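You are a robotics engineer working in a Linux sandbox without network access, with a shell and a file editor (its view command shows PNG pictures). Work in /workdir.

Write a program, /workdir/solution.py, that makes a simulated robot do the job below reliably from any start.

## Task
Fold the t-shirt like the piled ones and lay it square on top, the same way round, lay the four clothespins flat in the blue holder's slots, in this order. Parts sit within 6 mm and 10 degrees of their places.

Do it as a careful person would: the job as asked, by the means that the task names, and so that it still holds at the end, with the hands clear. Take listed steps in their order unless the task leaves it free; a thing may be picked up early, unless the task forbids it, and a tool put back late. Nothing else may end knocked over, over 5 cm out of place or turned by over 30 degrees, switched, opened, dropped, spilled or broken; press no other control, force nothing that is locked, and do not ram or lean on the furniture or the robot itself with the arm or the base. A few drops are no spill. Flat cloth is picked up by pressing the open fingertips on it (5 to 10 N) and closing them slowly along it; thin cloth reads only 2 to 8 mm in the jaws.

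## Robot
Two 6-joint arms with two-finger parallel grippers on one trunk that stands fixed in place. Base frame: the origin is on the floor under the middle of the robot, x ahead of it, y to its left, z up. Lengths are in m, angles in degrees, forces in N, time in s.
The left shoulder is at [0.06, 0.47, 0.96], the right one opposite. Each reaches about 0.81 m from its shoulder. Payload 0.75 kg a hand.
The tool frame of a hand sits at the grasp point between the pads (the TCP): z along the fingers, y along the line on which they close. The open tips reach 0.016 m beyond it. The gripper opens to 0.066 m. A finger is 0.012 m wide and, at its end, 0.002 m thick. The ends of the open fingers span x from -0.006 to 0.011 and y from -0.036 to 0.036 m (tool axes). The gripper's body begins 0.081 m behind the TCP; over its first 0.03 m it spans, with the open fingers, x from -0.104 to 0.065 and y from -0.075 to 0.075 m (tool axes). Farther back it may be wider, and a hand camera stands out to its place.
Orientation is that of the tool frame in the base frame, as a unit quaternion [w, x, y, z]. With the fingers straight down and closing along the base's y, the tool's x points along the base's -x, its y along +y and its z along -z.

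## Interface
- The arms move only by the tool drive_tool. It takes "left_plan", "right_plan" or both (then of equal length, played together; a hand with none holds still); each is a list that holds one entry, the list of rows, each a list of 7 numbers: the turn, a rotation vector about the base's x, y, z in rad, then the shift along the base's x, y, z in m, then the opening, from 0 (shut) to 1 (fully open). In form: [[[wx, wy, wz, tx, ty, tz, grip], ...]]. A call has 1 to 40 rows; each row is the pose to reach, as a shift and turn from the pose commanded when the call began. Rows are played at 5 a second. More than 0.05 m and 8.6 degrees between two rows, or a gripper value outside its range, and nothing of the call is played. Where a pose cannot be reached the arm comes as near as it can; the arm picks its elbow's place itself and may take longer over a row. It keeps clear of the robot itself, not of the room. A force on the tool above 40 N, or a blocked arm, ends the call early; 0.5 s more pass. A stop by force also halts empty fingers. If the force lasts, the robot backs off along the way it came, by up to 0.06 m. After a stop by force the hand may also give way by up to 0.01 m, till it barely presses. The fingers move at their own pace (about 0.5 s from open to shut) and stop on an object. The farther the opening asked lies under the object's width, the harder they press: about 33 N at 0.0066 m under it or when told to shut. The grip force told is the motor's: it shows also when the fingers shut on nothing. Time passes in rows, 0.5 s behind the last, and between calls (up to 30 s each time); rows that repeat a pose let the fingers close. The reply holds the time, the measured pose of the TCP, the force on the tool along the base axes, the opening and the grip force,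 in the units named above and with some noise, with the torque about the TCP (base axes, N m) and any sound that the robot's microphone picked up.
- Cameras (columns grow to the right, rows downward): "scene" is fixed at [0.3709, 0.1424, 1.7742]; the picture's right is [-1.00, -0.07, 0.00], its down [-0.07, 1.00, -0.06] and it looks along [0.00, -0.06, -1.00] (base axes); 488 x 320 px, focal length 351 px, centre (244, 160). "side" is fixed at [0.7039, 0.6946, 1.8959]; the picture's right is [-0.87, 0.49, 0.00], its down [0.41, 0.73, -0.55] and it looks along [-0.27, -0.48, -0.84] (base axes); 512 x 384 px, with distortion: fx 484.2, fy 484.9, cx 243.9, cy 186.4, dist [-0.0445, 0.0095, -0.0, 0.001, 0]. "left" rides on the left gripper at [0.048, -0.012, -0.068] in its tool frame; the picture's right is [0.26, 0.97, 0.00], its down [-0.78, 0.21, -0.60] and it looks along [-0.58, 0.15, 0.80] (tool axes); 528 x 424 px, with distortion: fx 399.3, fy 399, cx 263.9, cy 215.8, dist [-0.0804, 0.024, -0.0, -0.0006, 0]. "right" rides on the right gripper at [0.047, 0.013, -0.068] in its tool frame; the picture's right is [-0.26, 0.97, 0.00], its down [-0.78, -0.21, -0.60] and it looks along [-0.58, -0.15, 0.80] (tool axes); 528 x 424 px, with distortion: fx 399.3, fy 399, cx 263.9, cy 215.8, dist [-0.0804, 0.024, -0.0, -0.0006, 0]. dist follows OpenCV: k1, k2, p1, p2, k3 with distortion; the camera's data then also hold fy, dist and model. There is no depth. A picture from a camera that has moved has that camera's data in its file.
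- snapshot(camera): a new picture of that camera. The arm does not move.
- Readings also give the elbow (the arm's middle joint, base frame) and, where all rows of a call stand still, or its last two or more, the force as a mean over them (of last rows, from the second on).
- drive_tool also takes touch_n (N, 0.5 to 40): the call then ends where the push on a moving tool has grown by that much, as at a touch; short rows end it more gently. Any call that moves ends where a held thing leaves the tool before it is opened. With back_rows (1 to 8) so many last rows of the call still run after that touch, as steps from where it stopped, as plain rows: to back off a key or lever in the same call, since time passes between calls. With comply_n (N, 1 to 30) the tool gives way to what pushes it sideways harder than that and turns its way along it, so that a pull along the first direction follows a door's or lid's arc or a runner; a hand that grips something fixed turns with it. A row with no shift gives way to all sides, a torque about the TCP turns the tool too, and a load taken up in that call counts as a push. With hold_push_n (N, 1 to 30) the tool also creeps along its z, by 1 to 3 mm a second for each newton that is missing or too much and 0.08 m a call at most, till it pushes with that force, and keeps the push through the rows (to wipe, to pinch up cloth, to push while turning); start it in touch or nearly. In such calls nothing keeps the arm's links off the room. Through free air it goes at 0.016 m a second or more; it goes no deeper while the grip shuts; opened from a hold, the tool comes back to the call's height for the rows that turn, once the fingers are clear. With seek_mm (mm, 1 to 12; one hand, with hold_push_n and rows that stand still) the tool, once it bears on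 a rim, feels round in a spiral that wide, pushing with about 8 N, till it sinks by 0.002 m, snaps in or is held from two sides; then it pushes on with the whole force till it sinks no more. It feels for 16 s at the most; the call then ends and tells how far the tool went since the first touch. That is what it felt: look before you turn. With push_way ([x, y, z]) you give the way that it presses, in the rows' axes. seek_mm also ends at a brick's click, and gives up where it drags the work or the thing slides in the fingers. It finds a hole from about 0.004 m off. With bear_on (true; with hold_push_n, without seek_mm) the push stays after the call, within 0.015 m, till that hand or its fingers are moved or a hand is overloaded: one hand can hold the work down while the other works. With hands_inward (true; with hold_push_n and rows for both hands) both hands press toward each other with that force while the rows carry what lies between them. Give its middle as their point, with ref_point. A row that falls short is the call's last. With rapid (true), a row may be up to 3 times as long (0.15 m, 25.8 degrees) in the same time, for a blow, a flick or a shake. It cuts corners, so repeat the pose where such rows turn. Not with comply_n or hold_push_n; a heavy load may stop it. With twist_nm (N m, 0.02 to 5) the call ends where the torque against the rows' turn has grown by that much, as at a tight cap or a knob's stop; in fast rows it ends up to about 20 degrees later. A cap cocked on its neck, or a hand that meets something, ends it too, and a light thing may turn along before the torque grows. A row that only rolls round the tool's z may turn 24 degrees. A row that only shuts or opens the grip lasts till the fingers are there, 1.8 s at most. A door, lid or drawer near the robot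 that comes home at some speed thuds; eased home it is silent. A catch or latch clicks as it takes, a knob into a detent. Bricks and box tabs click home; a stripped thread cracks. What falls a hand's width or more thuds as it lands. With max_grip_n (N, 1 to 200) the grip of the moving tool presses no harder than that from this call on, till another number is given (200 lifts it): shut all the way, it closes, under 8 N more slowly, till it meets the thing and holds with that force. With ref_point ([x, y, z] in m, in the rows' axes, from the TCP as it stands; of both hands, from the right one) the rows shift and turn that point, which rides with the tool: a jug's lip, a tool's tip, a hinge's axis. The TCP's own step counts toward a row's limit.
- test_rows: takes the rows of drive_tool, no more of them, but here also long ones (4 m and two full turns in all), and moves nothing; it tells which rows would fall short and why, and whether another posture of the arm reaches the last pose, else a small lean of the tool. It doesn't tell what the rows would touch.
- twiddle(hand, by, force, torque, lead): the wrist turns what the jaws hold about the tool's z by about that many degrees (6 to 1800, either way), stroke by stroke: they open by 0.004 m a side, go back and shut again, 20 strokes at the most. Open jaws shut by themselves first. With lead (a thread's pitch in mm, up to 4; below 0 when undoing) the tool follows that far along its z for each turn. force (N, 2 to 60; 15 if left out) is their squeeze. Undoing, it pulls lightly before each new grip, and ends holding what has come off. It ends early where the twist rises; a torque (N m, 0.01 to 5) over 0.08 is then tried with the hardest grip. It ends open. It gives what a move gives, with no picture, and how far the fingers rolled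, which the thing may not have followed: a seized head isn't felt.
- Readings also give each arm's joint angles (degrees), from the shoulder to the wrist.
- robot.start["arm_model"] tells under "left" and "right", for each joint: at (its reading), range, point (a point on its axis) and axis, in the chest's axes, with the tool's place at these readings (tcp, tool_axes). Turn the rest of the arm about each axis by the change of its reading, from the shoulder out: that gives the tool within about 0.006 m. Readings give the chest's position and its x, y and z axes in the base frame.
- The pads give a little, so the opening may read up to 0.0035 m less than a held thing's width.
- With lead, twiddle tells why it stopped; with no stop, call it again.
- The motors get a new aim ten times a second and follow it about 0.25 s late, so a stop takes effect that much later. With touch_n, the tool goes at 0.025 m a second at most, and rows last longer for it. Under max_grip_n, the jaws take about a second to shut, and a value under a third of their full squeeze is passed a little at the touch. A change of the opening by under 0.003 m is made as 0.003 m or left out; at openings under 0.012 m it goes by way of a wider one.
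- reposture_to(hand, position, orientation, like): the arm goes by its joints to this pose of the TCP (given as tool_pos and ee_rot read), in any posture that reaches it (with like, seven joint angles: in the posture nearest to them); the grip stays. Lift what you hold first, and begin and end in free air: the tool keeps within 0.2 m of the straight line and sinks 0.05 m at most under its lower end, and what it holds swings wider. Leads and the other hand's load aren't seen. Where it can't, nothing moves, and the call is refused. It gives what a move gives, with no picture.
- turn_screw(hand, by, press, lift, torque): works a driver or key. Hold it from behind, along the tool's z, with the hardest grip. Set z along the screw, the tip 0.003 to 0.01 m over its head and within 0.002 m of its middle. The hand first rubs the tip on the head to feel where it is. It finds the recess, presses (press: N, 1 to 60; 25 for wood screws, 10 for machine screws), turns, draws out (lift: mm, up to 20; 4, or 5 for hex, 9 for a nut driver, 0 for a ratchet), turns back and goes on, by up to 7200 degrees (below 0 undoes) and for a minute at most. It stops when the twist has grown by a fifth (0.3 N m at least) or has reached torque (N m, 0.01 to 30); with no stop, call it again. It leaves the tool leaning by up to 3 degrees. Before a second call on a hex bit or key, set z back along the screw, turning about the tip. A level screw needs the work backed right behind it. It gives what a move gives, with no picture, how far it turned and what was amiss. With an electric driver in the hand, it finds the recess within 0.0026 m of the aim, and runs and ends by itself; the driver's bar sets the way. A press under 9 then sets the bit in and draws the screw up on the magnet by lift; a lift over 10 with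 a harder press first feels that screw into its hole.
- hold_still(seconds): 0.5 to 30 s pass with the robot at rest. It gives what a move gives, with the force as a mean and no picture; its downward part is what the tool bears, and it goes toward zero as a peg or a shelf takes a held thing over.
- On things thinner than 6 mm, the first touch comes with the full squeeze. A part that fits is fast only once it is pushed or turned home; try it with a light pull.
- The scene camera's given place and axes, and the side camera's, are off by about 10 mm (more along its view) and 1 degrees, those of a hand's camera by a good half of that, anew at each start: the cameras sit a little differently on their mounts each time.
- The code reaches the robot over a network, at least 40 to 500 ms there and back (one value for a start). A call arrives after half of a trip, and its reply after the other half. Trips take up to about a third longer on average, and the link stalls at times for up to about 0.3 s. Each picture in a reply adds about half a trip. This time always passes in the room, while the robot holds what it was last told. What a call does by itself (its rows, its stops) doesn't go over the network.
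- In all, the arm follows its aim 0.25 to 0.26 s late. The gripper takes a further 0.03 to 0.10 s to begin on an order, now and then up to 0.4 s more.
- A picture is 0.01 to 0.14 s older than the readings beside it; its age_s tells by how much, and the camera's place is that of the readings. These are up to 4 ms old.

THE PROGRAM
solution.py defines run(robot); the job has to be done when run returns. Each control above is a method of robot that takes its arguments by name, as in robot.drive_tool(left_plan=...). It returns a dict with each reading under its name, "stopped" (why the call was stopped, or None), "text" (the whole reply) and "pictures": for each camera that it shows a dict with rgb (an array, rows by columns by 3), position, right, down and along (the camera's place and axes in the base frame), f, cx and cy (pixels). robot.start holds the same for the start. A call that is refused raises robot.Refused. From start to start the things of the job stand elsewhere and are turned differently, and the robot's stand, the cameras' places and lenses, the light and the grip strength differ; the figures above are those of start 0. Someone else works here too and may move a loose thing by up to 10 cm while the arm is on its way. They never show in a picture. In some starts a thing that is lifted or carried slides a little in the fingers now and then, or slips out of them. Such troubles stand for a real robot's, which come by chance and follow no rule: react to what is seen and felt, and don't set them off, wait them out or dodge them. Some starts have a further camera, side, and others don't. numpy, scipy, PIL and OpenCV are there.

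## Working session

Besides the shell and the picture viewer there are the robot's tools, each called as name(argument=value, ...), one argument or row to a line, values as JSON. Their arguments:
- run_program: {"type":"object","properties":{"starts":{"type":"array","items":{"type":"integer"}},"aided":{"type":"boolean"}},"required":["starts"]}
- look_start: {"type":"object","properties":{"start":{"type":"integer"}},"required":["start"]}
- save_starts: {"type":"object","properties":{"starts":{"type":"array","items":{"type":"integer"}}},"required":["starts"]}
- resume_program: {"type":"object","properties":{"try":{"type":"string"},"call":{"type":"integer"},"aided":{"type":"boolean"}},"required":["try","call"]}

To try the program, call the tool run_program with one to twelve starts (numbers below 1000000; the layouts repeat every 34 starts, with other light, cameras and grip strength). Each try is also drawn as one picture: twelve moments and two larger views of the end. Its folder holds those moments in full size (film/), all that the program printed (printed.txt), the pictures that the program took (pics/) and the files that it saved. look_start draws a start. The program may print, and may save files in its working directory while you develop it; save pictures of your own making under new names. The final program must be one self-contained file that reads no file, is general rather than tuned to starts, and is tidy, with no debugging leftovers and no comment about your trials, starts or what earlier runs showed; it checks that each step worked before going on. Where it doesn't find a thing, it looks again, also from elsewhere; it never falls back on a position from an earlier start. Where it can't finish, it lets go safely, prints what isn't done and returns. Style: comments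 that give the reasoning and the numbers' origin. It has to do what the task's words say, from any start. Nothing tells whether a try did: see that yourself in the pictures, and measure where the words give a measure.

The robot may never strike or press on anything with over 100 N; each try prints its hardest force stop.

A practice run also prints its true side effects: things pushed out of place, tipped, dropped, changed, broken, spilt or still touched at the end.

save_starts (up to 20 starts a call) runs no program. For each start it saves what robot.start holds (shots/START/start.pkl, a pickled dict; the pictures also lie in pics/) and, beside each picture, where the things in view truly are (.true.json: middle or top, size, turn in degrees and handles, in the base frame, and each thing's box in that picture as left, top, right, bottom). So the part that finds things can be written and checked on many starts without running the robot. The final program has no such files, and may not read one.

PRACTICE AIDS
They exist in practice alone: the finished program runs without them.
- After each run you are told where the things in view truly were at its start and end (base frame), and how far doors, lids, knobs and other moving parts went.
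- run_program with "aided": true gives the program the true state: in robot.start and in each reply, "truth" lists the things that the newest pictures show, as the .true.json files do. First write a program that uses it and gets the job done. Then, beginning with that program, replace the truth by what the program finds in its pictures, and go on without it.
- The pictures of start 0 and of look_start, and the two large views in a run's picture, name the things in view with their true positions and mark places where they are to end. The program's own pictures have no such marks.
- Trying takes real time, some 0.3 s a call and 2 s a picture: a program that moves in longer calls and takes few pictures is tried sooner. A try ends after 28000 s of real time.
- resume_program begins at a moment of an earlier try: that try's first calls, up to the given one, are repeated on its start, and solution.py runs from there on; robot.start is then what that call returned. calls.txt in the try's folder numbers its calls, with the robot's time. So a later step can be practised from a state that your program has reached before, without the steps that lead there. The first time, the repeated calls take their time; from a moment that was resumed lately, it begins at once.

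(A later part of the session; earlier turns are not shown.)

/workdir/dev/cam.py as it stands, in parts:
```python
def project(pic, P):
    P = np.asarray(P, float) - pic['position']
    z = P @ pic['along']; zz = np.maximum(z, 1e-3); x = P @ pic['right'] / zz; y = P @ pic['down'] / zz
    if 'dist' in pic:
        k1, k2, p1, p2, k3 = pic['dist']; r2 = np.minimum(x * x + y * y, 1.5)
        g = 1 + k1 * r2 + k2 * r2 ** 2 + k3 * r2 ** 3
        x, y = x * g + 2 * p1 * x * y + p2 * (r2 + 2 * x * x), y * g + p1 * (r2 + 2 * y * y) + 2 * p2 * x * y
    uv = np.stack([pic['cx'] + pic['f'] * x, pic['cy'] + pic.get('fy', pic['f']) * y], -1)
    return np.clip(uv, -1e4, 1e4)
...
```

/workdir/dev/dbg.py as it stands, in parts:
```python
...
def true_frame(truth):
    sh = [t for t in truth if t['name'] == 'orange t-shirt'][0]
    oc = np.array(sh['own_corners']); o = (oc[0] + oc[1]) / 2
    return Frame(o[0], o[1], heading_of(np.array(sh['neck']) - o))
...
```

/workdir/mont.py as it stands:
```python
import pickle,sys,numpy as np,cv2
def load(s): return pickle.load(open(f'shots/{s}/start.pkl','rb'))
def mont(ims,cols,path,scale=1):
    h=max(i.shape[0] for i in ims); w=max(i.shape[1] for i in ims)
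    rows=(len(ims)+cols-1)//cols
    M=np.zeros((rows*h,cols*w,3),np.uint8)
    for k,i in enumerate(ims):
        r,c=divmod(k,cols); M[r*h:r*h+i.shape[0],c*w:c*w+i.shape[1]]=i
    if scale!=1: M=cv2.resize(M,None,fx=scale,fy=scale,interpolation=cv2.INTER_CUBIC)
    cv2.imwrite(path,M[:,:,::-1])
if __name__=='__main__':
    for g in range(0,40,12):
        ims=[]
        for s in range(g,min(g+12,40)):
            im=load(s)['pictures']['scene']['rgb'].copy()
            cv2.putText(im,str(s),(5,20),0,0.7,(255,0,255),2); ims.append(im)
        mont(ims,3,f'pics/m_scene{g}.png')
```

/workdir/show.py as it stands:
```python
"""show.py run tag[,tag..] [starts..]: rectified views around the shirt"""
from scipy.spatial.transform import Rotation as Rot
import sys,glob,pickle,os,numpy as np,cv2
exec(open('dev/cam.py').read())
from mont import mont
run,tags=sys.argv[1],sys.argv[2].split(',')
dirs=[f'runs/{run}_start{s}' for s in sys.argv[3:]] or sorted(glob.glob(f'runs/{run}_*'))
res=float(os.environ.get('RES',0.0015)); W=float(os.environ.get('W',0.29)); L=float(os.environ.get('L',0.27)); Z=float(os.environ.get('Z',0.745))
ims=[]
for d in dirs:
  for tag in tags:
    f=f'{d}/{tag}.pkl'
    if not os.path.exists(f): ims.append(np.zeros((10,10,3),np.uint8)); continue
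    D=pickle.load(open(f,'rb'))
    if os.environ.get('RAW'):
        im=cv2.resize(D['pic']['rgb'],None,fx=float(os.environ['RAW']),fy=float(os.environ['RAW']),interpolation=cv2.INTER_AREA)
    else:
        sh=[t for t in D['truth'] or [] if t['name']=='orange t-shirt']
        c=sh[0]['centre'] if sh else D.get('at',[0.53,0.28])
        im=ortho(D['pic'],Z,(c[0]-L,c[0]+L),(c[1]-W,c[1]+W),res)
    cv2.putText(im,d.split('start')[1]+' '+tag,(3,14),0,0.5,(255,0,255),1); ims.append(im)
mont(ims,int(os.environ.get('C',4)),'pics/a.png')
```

```bash
cd /workdir; RAW=0.55 C=5 python3 show.py 013 V4,hang,over,laid,V5 33 2 25 18; sed -n '/>> V4/,$p' runs/013_start33/log.txt | cut -c1-250; grep -h SHORT runs/013_*/log.txt | cut -c1-300
```

```text
>> V4 [(173, 66, 50), (208, -8, 46), (233, 92, 22), (166, 59, 11), (186, 170, 2)] 0.29 53
corners [ 0.0023 -0.0795] [0.004 0.085]
alpha 34
s0 t=161.8 w=983 r tip=[ 7.4 83.7 20.7] z=[ 0.42  0.58 -0.7 ] q=[ 67.  60.  59. -32.  20.  89.] F=[ -6.7 -15.3  14.7] gap=0.0462 gf=0.1 
   SHORT right 0.01 [0.348 0.187 0.755] stopped in row 2 (right hand): the force on the tool passed its limit at 40 N (the readings are from after the stop); the commanded pose is now the measured one []
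s2 t=164.9 w=1019 r tip=[19.8 80.9 19.5] z=[ 0.43  0.58 -0.7 ] q=[ 68.  63.  53. -29.  23.  87.] F=[1.5 3.7 0.7] gap=0.0043 gf=33.0 
low t=168.6 w=1074 l tip=[ 15.2 -80.2  10.8] z=[-0.04  0.13 -0.99] q=[  32.   50.   68.   -5.   66. -130.] F=[-2.6  1.7  4.3] gap=0.0337 gf=0.4 
pinch t=177.3 w=1142 l tip=[ 13.2 -80.8  10.4] z=[-0.03  0.13 -0.99] q=[  32.   51.   68.   -6.   66. -130.] F=[-2.8  1.6  6.4] gap=0.0069 gf=13.3 
half 0.08071226324782127 m -75.80239100910138
hang t=181.1 w=1167 l tip=[ 510.5  233.7 1022.1] z=[-0.14 -0.13 -0.98] q=[  24.   38.   38.   11.  107. -140.] F=[-5.7  1.9 -1.8] gap=0.0063 gf=12.6 
hang t=181.1 w=1167 r tip=[ 354.   197.3 1019.3] z=[ 0.6   0.58 -0.56] q=[ 72.  50.  33. -30.  50.  77.] F=[ 0.8 -1.  -2.2] gap=0.004 gf=33.1 
A [0. 0.] 18.0 -13.9708506076376
   SHORT left 0.03 [ 0.675 -0.028  1.03 ] None ['left hand out of reach, approached as far as the arm can: row 20 (row 20: joint 2 at its end (1 is at the shoulder); short by 0.004 m and 4.0 degrees)']
   SHORT right 0.031 [ 0.724 -0.182  1.03 ] None ['left hand out of reach, approached as far as the arm can: row 20 (row 20: joint 2 at its end (1 is at the shoulder); short by 0.004 m and 4.0 degrees)']
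over t=193.1 w=1241 l tip=[ 72.8  92.5 291.9] z=[ 0.31 -0.9   0.3 ] q=[ 30.  69.  29. -57. -50.  36.] F=[-7.9  3.6  1.6] gap=0.0046 gf=32.8 
over t=193.1 w=1241 r tip=[ 86.9 -55.  279.5] z=[ 0.6   0.45 -0.66] q=[ 21.  46.  37.  15.  51. -96.] F=[1.7 4.6 2.2] gap=0.004 gf=32.9 
   SHORT left 0.12 [ 0.588 -0.056  0.936] None ['left hand out of reach, approached as far as the arm can: row 1 (row 1: joint 2 at its end (1 is at the shoulder); short by 0.014 m and 3.0 degrees)']
   SHORT right 0.115 [ 0.638 -0.21   0.936] None ['left hand out of reach, approached as far as the arm can: row 1 (row 1: joint 2 at its end (1 is at the shoulder); short by 0.014 m and 3.0 degrees)']
   SHORT left 0.095 [ 0.48  -0.091  0.81 ] None ['left hand out of reach, approached as far as the arm can: row 15 (row 15: joint 6 at its end (1 is at the shoulder); short by 0.008 m and 1.0 degrees)']
   SHORT right 0.094 [ 0.529 -0.245  0.81 ] None ['left hand out of reach, approached as far as the arm can: row 15 (row 15: joint 6 at its end (1 is at the shoulder); short by 0.008 m and 1.0 degrees)']
laid t=198.6 w=1275 l tip=[-32.1  87.5 130.3] z=[ 0.58 -0.69 -0.44] q=[ 47.  50.  69. -50.  -5.   4.] F=[ 3.2 -6.3 -3.9] gap=0.0046 gf=33.6 
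laid t=198.6 w=1275 r tip=[-39.2 -89.6 136.7] z=[ 0.66  0.38 -0.65] q=[  21.   26.  102.   67.    8. -154.] F=[ 3.5  5.  -2.1] gap=0.004 gf=32.7 
   SHORT left 0.072 [ 0.522 -0.032  0.81 ] None ['left hand out of reach, approached as far as the arm can: row 1 (row 1: joint 6 at its end (1 is at the shoulder); short by 0.009 m and 4.0 degrees)']
   SHORT right 0.135 [ 0.483 -0.189  0.81 ] None ['left hand out of reach, approached as far as the arm can: row 1 (row 1: joint 6 at its end (1 is at the shoulder); short by 0.009 m and 4.0 degrees)']
   SHORT left 0.12 [ 0.498 -0.013  0.971] None ['left hand out of reach, approached as far as the arm can: row 1 (row 1: joint 6 at its end (1 is at the shoulder); short by 0.011 m and 1.0 degrees)']
   SHORT right 0.122 [ 0.532 -0.281  0.978] None ['left hand out of reach, approached as far as the arm can: row 1 (row 1: joint 6 at its end (1 is at the shoulder); short by 0.011 m and 1.0 degrees)']
   SHORT left 0.226 [0.3  0.52 1.02] None ['left hand out of reach, approached as far as the arm can: row 14 (row 14: joint 6 at its end (1 is at the shoulder); short by 0.023 m and 4.0 degrees)']
>> V5 [(-63, 81, 23), (44, -77, 43), (61, -11, 42), (3, -7, 58), (51, 65, 43)] 0.33 93
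pile []
   SHORT right 0.021 [ 0.3  -0.35  1.  ] None []
   SHORT right 0.022 [0.363 0.198 1.03 ] None []
   SHORT right 0.021 [ 0.531 -0.07   1.03 ] None ['right hand out of reach, approached as far as the arm can: row 33 (row 33: the arm is stretched; short by 0.009 m and 3.0 degrees)']
   SHORT left 0.021 [0.706 0.02  1.03 ] None ['left hand out of reach, approached as far as the arm can: row 24 (row 24: joint 2 at its end (1 is at the shoulder); short by 0.005 m and 2.0 degrees)']
   SHORT right 0.027 [ 0.768 -0.12   1.03 ] None ['left hand out of reach, approached as far as the arm can: row 24 (row 24: joint 2 at its end (1 is at the shoulder); short by 0.005 m and 2.0 degrees)']
   SHORT left 0.063 [ 0.688 -0.012  1.03 ] None ['left hand out of reach, approached as far as the arm can: row 21 (row 21: joint 2 at its end (1 is at the shoulder); short by 0.003 m and 4.0 degrees)']
   SHORT right 0.054 [ 0.693 -0.164  1.03 ] None ['left hand out of reach, approached as far as the arm can: row 21 (row 21: joint 2 at its end (1 is at the shoulder); short by 0.003 m and 4.0 degrees)']
   SHORT left 0.103 [ 0.597 -0.015  0.936] None ['left hand out of reach, approached as far as the arm can: row 1 (row 1: joint 2 at its end (1 is at the shoulder); short by 0.005 m and 2.0 degrees)']
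   SHORT right 0.104 [ 0.602 -0.167  0.936] None ['left hand out of reach, approached as far as the arm can: row 1 (row 1: joint 2 at its end (1 is at the shoulder); short by 0.005 m and 2.0 degrees)']
   SHORT left 0.069 [ 0.483 -0.019  0.81 ] None ['left hand out of reach, approached as far as the arm can: row 16 (row 16: joint 6 at its end (1 is at the shoulder); short by 0.011 m and 2.0 degrees)']
   SHORT right 0.071 [ 0.488 -0.171  0.81 ] None ['left hand out of reach, approached as far as the arm can: row 16 (row 16: joint 6 at its end (1 is at the shoulder); short by 0.011 m and 2.0 degrees)']
   SHORT left 0.106 [0.497 0.051 0.962] None ['left hand out of reach, approached as far as the arm can: row 2 (row 2: joint 6 at its end (1 is at the shoulder); short by 0.014 m and 1.0 degrees)']
   SHORT right 0.106 [ 0.468 -0.2    0.96 ] None ['left hand out of reach, approached as far as the arm can: row 2 (row 2: joint 6 at its end (1 is at the shoulder); short by 0.014 m and 1.0 degrees)']
   SHORT right 0.023 [ 0.594 -0.095  0.861] None []
   SHORT right 0.034 [ 0.3  -0.52  1.02] None []
   SHORT left 0.031 [0.657 0.227 0.762] None ['left hand out of reach, approached as far as the arm can: row 8 (row 8: joint 2 at its end (1 is at the shoulder); short by 0.003 m and 6.0 degrees)']
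   SHORT left 0.038 [0.63  0.209 0.852] None []
   SHORT right 0.01 [0.366 0.186 0.755] stopped in row 2 (right hand): the force on the tool passed its limit at 40 N (the readings are from after the stop); the commanded pose is now the measured one []
   SHORT left 0.033 [0.466 0.065 1.03 ] None ['right hand out of reach, approached as far as the arm can: row 29 (row 29: the arm is stretched; short by 0.006 m and 3.0 degrees)']
   SHORT right 0.045 [ 0.534 -0.065  1.03 ] None ['right hand out of reach, approached as far as the arm can: row 29 (row 29: the arm is stretched; short by 0.006 m and 3.0 degrees)']
   SHORT left 0.022 [ 0.697 -0.002  1.03 ] None ['left hand out of reach, approached as far as the arm can: row 27 (row 27: joint 2 at its end (1 is at the shoulder); short by 0.005 m and 5.0 degrees)']
   SHORT right 0.027 [ 0.766 -0.132  1.03 ] None ['left hand out of reach, approached as far as the arm can: row 27 (row 27: joint 2 at its end (1 is at the shoulder); short by 0.005 m and 5.0 degrees)']
   SHORT left 0.103 [ 0.636 -0.02   0.936] None ['left hand out of reach, approached as far as the arm can: row 1 (row 1: joint 2 at its end (1 is at the shoulder); short by 0.008 m and 3.0 degrees)']
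   SHORT right 0.116 [ 0.672 -0.162  0.936] None ['left hand out of reach, approached as far as the arm can: row 1 (row 1: joint 2 at its end (1 is at the shoulder); short by 0.008 m and 3.0 degrees)']
   SHORT left 0.047 [ 0.56  -0.047  0.81 ] None ['left hand out of reach, approached as far as the arm can: row 20 (row 20: joint 6 at its end (1 is at the shoulder); short by 0.016 m and 4.0 degrees)']
   SHORT right 0.043 [ 0.555 -0.194  0.81 ] None ['left hand out of reach, approached as far as the arm can: row 20 (row 20: joint 6 at its end (1 is at the shoulder); short by 0.016 m and 4.0 degrees)']
   SHORT left 0.127 [0.546 0.029 0.948] None ['left hand out of reach, approached as far as the arm can: row 1 (row 1: joint 6 at its end (1 is at the shoulder); short by 0.012 m and 1.0 degrees)']
   SHORT right 0.115 [ 0.514 -0.219  0.94 ] None ['left hand out of reach, approached as far as the arm can: row 1 (row 1: joint 6 at its end (1 is at the shoulder); short by 0.012 m and 1.0 degrees)']
   SHORT right 0.021 [0.354 0.2   1.03 ] None []
   SHORT left 0.054 [0.462 0.066 1.03 ] None ['right hand out of reach, approached as far as the arm can: row 26 (row 26: the arm is stretched; short by 0.01 m and 4.0 degrees)']
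   SHORT right 0.06 [ 0.538 -0.066  1.03 ] None ['right hand out of reach, approached as far as the arm can: row 26 (row 26: the arm is stretched; short by 0.01 m and 4.0 degrees)']
   SHORT left 0.095 [ 0.463 -0.172  0.81 ] None ['right hand out of reach, approached as far as the arm can: row 5 (row 5: joint 6 at its end (1 is at the shoulder); short by 0.019 m and 1.0 degrees)']
   SHORT right 0.106 [ 0.539 -0.305  0.81 ] None ['right hand out of reach, approached as far as the arm can: row 5 (row 5: joint 6 at its end (1 is at the shoulder); short by 0.019 m and 1.0 degrees)']
   SHORT left 0.115 [ 0.453 -0.101  0.987] None ['right hand out of reach, approached as far as the arm can: row 2 (row 2: joint 6 at its end (1 is at the shoulder); short by 0.008 m and 1.0 degrees)']
   SHORT right 0.1 [ 0.545 -0.322  0.992] None ['right hand out of reach, approached as far as the arm can: row 2 (row 2: joint 6 at its end (1 is at the shoulder); short by 0.008 m and 1.0 degrees)']
   SHORT left 0.024 [0.3  0.52 1.02] None []
   SHORT right 0.025 [ 0.655 -0.235  0.791] None ['right hand out of reach, approached as far as the arm can: row 7 (row 7: joint 2 at its end (1 is at the shoulder); short by 0.001 m and 1.0 degrees)']
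   SHORT right 0.029 [ 0.634 -0.224  0.858] None ['right hand out of reach, approached as far as the arm can: row 1 (row 1: joint 2 at its end (1 is at the shoulder); short by 0.01 m and 0.0 degrees)']
   SHORT right 0.041 [ 0.629 -0.175  1.088] None []
   SHORT right 0.022 [ 0.3  -0.52  1.02] None []
   SHORT left 0.034 [0.46  0.069 1.03 ] None ['right hand out of reach, approached as far as the arm can: row 30 (row 30: the arm is stretched; short by 0.005 m and 2.0 degrees)']
   SHORT right 0.028 [ 0.54  -0.069  1.03 ] None ['right hand out of reach, approached as far as the arm can: row 30 (row 30: the arm is stretched; short by 0.005 m and 2.0 degrees)']
   SHORT left 0.033 [ 0.634 -0.078  1.03 ] stopped in row 13 (left hand): the held thing left the tool; the commanded pose is now the measured one []
   SHORT right 0.032 [ 0.713 -0.215  1.03 ] stopped in row 13 (left hand): the held thing left the tool; the commanded pose is now the measured one []
   SHORT left 0.095 [ 0.457 -0.181  0.81 ] None ['right hand out of reach, approached as far as the arm can: row 5 (row 5: joint 6 at its end (1 is at the shoulder); short by 0.02 m and 1.0 degrees)']
   SHORT right 0.105 [ 0.536 -0.318  0.81 ] None ['right hand out of reach, approached as far as the arm can: row 5 (row 5: joint 6 at its end (1 is at the shoulder); short by 0.02 m and 1.0 degrees)']
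   SHORT left 0.07 [ 0.482 -0.156  0.81 ] None ['right hand out of reach, approached as far as the arm can: row 2 (row 2: joint 6 at its end (1 is at the shoulder); short by 0.005 m and 1.0 degrees)']
   SHORT right 0.106 [ 0.527 -0.308  0.81 ] None ['right hand out of reach, approached as far as the arm can: row 2 (row 2: joint 6 at its end (1 is at the shoulder); short by 0.005 m and 1.0 degrees)']
   SHORT left 0.118 [ 0.441 -0.11   0.976] None ['right hand out of reach, approached as far as the arm can: row 2 (row 2: joint 6 at its end (1 is at the shoulder); short by 0.008 m and 1.0 degrees)']
   SHORT right 0.098 [ 0.54  -0.334  0.991] None ['right hand out of reach, approached as far as the arm can: row 2 (row 2: joint 6 at its end (1 is at the shoulder); short by 0.008 m and 1.0 degrees)']
   SHORT left 0.022 [0.3  0.52 1.02] None []
   SHORT right 0.01 [0.348 0.187 0.755] stopped in row 2 (right hand): the force on the tool passed its limit at 40 N (the readings are from after the stop); the commanded pose is now the measured one []
   SHORT left 0.03 [ 0.675 -0.028  1.03 ] None ['left hand out of reach, approached as far as the arm can: row 20 (row 20: joint 2 at its end (1 is at the shoulder); short by 0.004 m and 4.0 degrees)']
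   SHORT right 0.031 [ 0.724 -0.182  1.03 ] None ['left hand out of reach, approached as far as the arm can: row 20 (row 20: joint 2 at its end (1 is at the shoulder); short by 0.004 m and 4.0 degrees)']
   SHORT left 0.12 [ 0.588 -0.056  0.936] None ['left hand out of reach, approached as far as the arm can: row 1 (row 1: joint 2 at its end (1 is at the shoulder); short by 0.014 m and 3.0 degrees)']
   SHORT right 0.115 [ 0.638 -0.21   0.936] None ['left hand out of reach, approached as far as the arm can: row 1 (row 1: joint 2 at its end (1 is at the shoulder); short by 0.014 m and 3.0 degrees)']
   SHORT left 0.095 [ 0.48  -0.091  0.81 ] None ['left hand out of reach, approached as far as the arm can: row 15 (row 15: joint 6 at its end (1 is at the shoulder); short by 0.008 m and 1.0 degrees)']
   SHORT right 0.094 [ 0.529 -0.245  0.81 ] None ['left hand out of reach, approached as far as the arm can: row 15 (row 15: joint 6 at its end (1 is at the shoulder); short by 0.008 m and 1.0 degrees)']
   SHORT left 0.072 [ 0.522 -0.032  0.81 ] None ['left hand out of reach, approached as far as the arm can: row 1 (row 1: joint 6 at its end (1 is at the shoulder); short by 0.009 m and 4.0 degrees)']
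   SHORT right 0.135 [ 0.483 -0.189  0.81 ] None ['left hand out of reach, approached as far as the arm can: row 1 (row 1: joint 6 at its end (1 is at the shoulder); short by 0.009 m and 4.0 degrees)']
   SHORT left 0.12 [ 0.498 -0.013  0.971] None ['left hand out of reach, approached as far as the arm can: row 1 (row 1: joint 6 at its end (1 is at the shoulder); short by 0.011 m and 1.0 degrees)']
   SHORT right 0.122 [ 0.532 -0.281  0.978] None ['left hand out of reach, approached as far as the arm can: row 1 (row 1: joint 6 at its end (1 is at the shoulder); short by 0.011 m and 1.0 degrees)']
   SHORT left 0.226 [0.3  0.52 1.02] None ['left hand out of reach, approached as far as the arm can: row 14 (row 14: joint 6 at its end (1 is at the shoulder); short by 0.023 m and 4.0 degrees)']
   SHORT left 0.03 [0.637 0.182 0.838] None []
   SHORT left 0.268 [0.474 0.163 1.03 ] None ['right hand out of reach, approached as far as the arm can: row 1 (row 1: the arm would meet the other arm; short by 0.003 m and 0.0 degrees)']
   SHORT right 0.273 [0.451 0.156 1.03 ] None ['right hand out of reach, approached as far as the arm can: row 1 (row 1: the arm would meet the other arm; short by 0.003 m and 0.0 degrees)']
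   SHORT right 0.015 [0.358 0.179 0.755] stopped in row 2 (right hand): the force on the tool passed its limit at 40 N (the readings are from after the stop); the commanded pose is now the measured one []
   SHORT left 0.03 [ 0.597 -0.115  1.03 ] None ['left hand out of reach, approached as far as the arm can: row 19 (row 19: joint 2 at its end (1 is at the shoulder); short by 0.002 m and 4.0 degrees)']
   SHORT right 0.027 [ 0.612 -0.257  1.03 ] None ['left hand out of reach, approached as far as the arm can: row 19 (row 19: joint 2 at its end (1 is at the shoulder); short by 0.002 m and 4.0 degrees)']
```

View /workdir/pics/a.png

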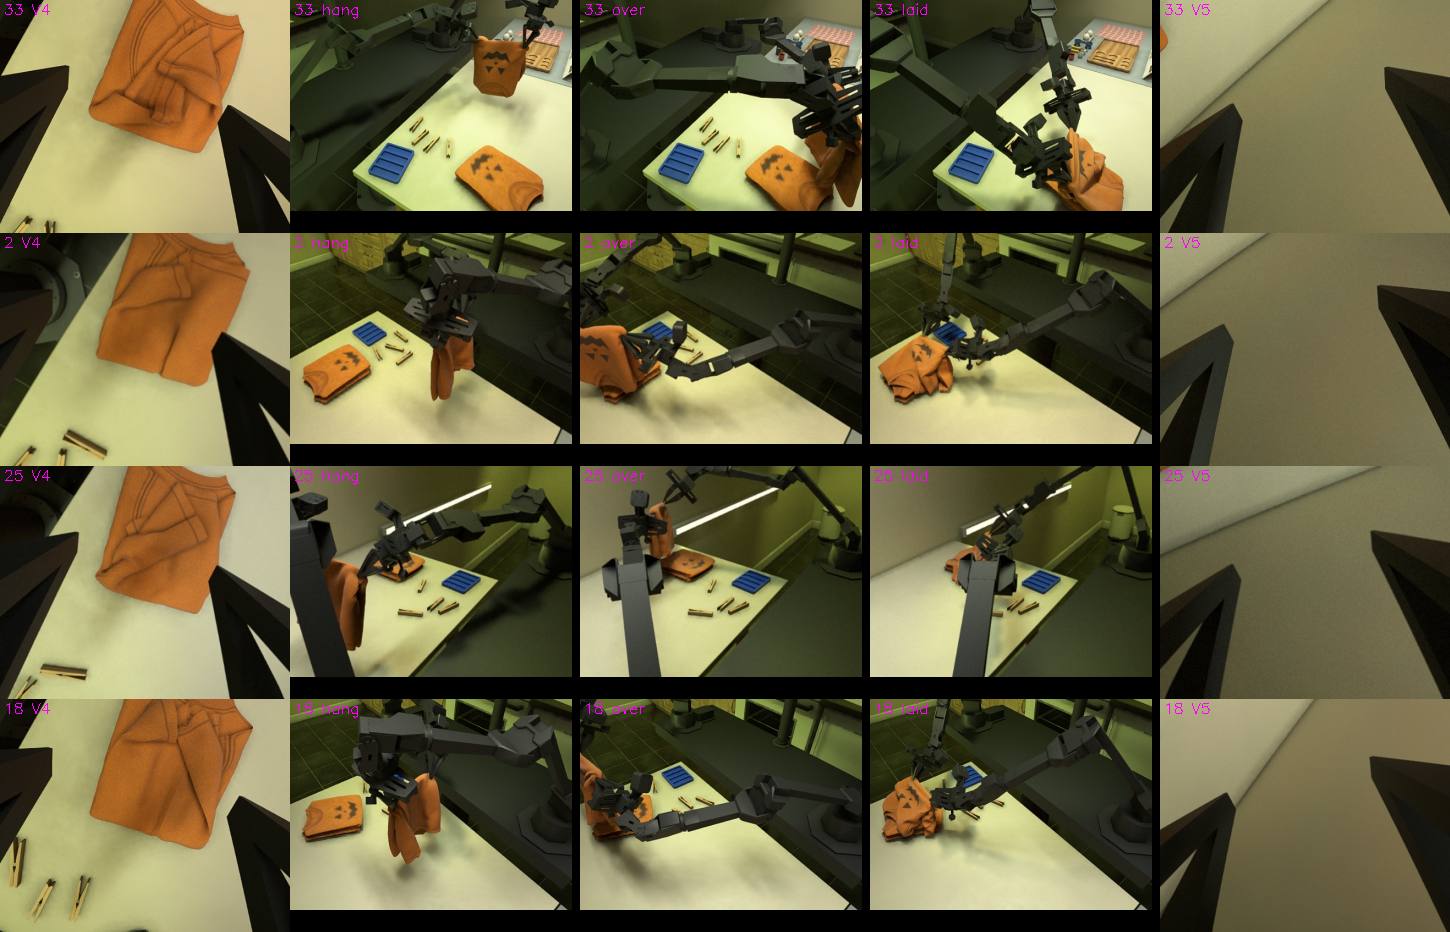

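```bash
cd /workdir
C=8 RES=0.002 W=0.17 L=0.26 python3 show.py 013 V2,V3; grep -h -E ">> (V2|tow|V3)|slid \[" runs/013_start{33,2,25}/log.txt | cut -c1-150
```

```text
>> V2 [(80, -30, 16), (105, 175, 9), (410, 27, 28), (411, 101, 15), (497, 33, 2)] 0.55 44
>> tow [(-25, 47, 52), (-28, 107, 56), (278, 30, 28), (263, 104, 17), (365, 52, 2)] 0.44 159
slid [-0.1564  0.    ]
>> V3 [(261, 84, 62), (181, 82, 56), (278, 29, 24), (266, 103, 12), (365, 52, 2)] 0.29 65
>> V2 [(-6, 8, 7), (12, 166, 7), (342, 14, 8), (347, 114, 12), (425, 82, 2)] 0.53 37
>> tow [(-148, 35, 139), (-152, 118, 98), (160, 14, 7), (160, 114, 12), (240, 85, 2)] 0.43 160
slid [-0.1873 -0.    ]
>> V3 [(212, 44, 8), (158, 84, 28), (161, 14, 6), (160, 114, 9), (240, 85, 2)] 0.27 47
>> V2 [(10, 13, 6), (28, 184, 7), (364, 65, 17), (339, 160, 16), (441, 94, 2)] 0.53 32
>> tow [(-123, 35, 131), (-104, 125, 86), (202, 60, 17), (176, 156, 17), (279, 90, 2)] 0.43 161
slid [-0.1643  0.    ]
>> V3 [(196, 109, 13), (198, 58, 36), (203, 60, 15), (178, 157, 17), (280, 90, 2)] 0.27 56
```

View /workdir/pics/a.png

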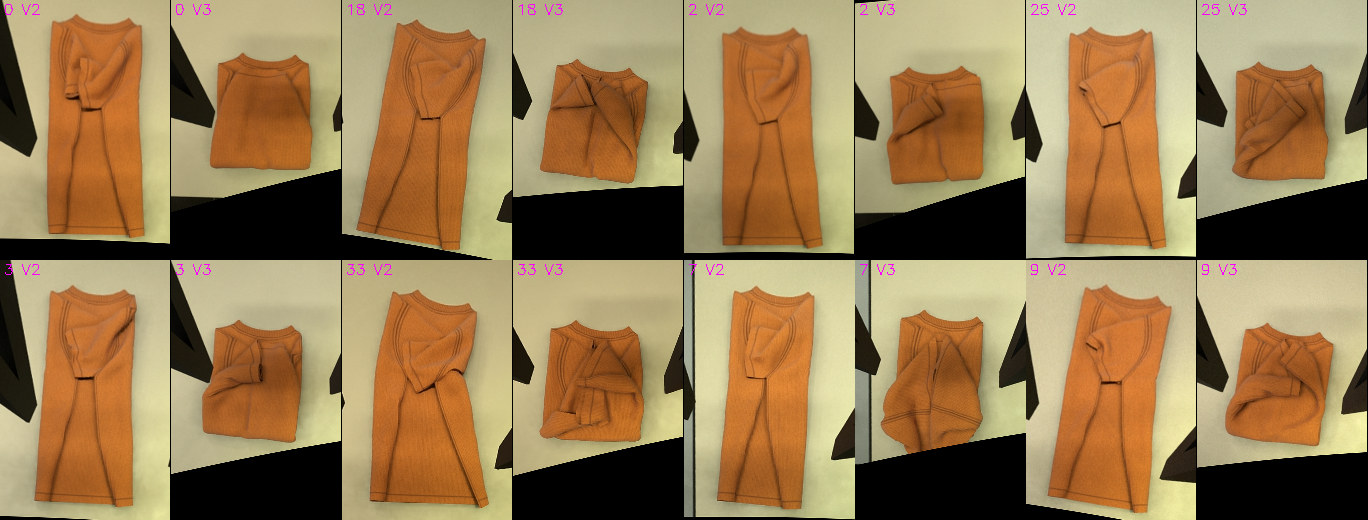

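```bash
cd /workdir; python3 - <<'E'
import pickle,cv2,numpy as np
exec(open('dev/cam.py').read())
from mont import mont
ims=[]
for s in (2,18,33):
  for tag in ('over','half','laid','free','end'):
    D=pickle.load(open(f'runs/013_start{s}/{tag}.pkl','rb')); p=D['pic']
    c=np.array([0.62,-0.12,0.85])-p['position']; z=c@p['along']; x,y=int(p['cx']+p['f']*(c@p['right'])/z),int(p['cy']+p['f']*(c@p['down'])/z)
    im=cv2.copyMakeBorder(p['rgb'],200,200,200,200,0)[y+110:y+290,x+110:x+290]; im=cv2.resize(im,None,fx=1.5,fy=1.5,interpolation=cv2.INTER_CUBIC)
    cv2.putText(im,f'{s} {tag}',(3,14),0,0.5,(255,0,255),1); ims.append(im)
mont(ims,5,'pics/a.png')
E
grep -h ">> V2" runs/013_start{0,3,7,9,18}/log.txt | cut -c1-120;  grep -h "^drag" runs/013_start{0,3,7,9,18,2,25,33}/log.txt | tr '\n' ' '
```

```text
>> V2 [(2, -52, 7), (13, 110, 6), (303, 41, 15), (340, 49, 20), (428, 18, 2)] 0.54 39
>> V2 [(-2, 11, 7), (11, 174, 8), (330, 33, 22), (344, 113, 14), (424, 57, 2)] 0.53 38
>> V2 [(-10, 73, 7), (-4, 218, 12), (312, 108, 13), (337, 175, 11), (408, 137, 2)] 0.48 43
>> V2 [(64, -35, 6), (97, 133, 6), (402, -51, 6), (401, 71, 22), (496, -7, 2)] 0.54 27
>> V2 [(38, -46, 9), (72, 107, 6), (375, -69, 16), (398, 23, 16), (475, -24, 2)] 0.55 35
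drag 0 0.04 drag 0.0026149107825325646 0.09 drag 0 0.16 drag 0.08538016155301492 0.02 drag 0.059305433151387005 0.0 drag 0 0.09999999999999999 drag 0.01620854777042774 0.10999999999999999 drag 0.09966809872786545 0.08 
```

View /workdir/pics/a.png

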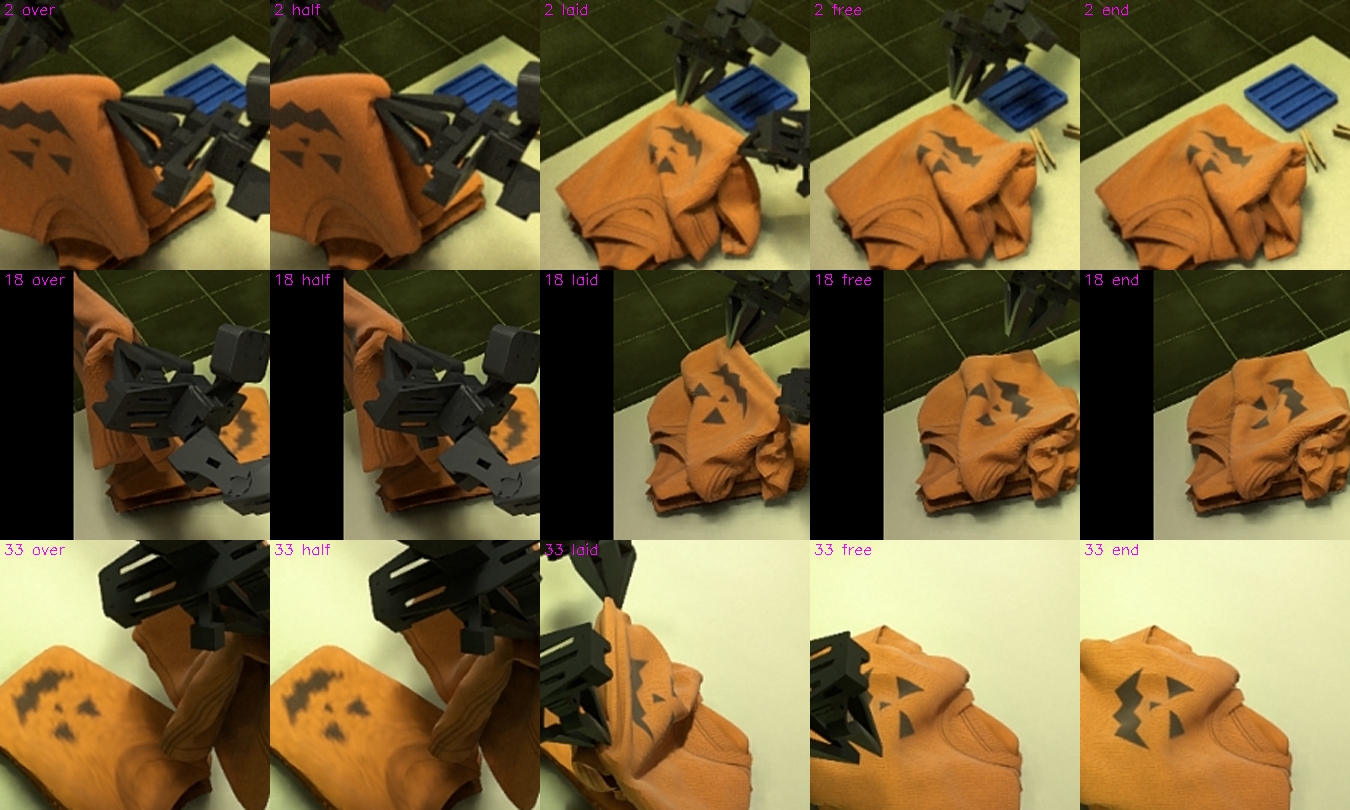

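```bash
cd /workdir; cat > crop.py <<'E'
"""crop.py run tags starts.. : crops of fixed-camera pictures around the shirt (env H half size px, K zoom, C cols)"""
import pickle,cv2,numpy as np,sys,os,glob
from mont import mont
run,tags=sys.argv[1],sys.argv[2].split(','); H=int(os.environ.get('H',80)); K=float(os.environ.get('K',1.5)); ims=[]
for d in [f'runs/{run}_start{s}' for s in sys.argv[3:]] or sorted(glob.glob(f'runs/{run}_*')):
  for tag in tags:
    if not os.path.exists(f'{d}/{tag}.pkl'): ims.append(np.zeros((10,10,3),np.uint8)); continue
    D=pickle.load(open(f'{d}/{tag}.pkl','rb')); p=D['pic']; sh=[t for t in D['truth'] or [] if t['name']=='orange t-shirt']
    c=np.array(sh[0]['centre'] if sh else [0.62,-0.12,0.85])-p['position']; z=c@p['along']
    x,y=int(p['cx']+p['f']*(c@p['right'])/z),int(p['cy']+p['f']*(c@p['down'])/z); x=min(max(x,0),500)+300; y=min(max(y,0),400)+300
    im=cv2.resize(cv2.copyMakeBorder(p['rgb'],300,400,300,400,0)[y-H:y+H,x-H:x+H],None,fx=K,fy=K,interpolation=cv2.INTER_CUBIC)
    cv2.putText(im,d.split('start')[1]+' '+tag,(3,14),0,0.5,(255,0,255),1); ims.append(im)
mont(ims,int(os.environ.get('C',5)),'pics/a.png')
E
C=4 K=1.8 python3 crop.py 013 hang,over 0 9 3 2; sed -n '/^corners/,/^A /p' runs/013_start0/log.txt | cut -c1-170
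```

```text
corners [ 0.0005 -0.0775] [0.0139 0.0775]
alpha 48
s0 t=160.1 w=929 r tip=[17.4 76.7 19.9] z=[ 0.59  0.58 -0.56] q=[ 72.  62.  61. -79.  19. 135.] F=[-5.5 -9.1 10.6] gap=0.046 gf=0.0 
s2 t=162.3 w=949 r tip=[37.6 74.7 14. ] z=[ 0.59  0.57 -0.56] q=[ 73.  67.  52. -70.  22. 125.] F=[-1.3 -4.1  6.8] gap=0.0062 gf=32.7 
low t=165.6 w=985 l tip=[ 20.7 -76.3   6.9] z=[-0.06  0.14 -0.99] q=[  30.   50.   69.   -8.   72. -129.] F=[-0.8  1.7  3.2] gap=0.0396 gf=0.8 
pinch t=174.2 w=1108 l tip=[ 18.2 -77.6   6.3] z=[-0.04  0.14 -0.99] q=[  30.   50.   69.   -9.   71. -129.] F=[ 2.  -1.2  8.2] gap=0.0086 gf=12.0 
half 0.07623902241207417 m -73.5898185178785
   SHORT right 0.022 [0.363 0.198 1.03 ] None []
hang t=177.8 w=1133 l tip=[ 509.4  245.1 1021.4] z=[-0.16 -0.13 -0.98] q=[  22.   37.   40.    8.  113. -139.] F=[-7.6  3.6 -3.8] gap=0.0075 gf=9.1 
hang t=177.8 w=1133 r tip=[ 367.7  201.5 1009.1] z=[ 0.75  0.53 -0.41] q=[ 77.  53.  35. -54.  44.  95.] F=[ 1.6  1.9 -2.8] gap=0.0059 gf=33.1 
A [-0.04  0.01] 24.0 29.83152444497159
```

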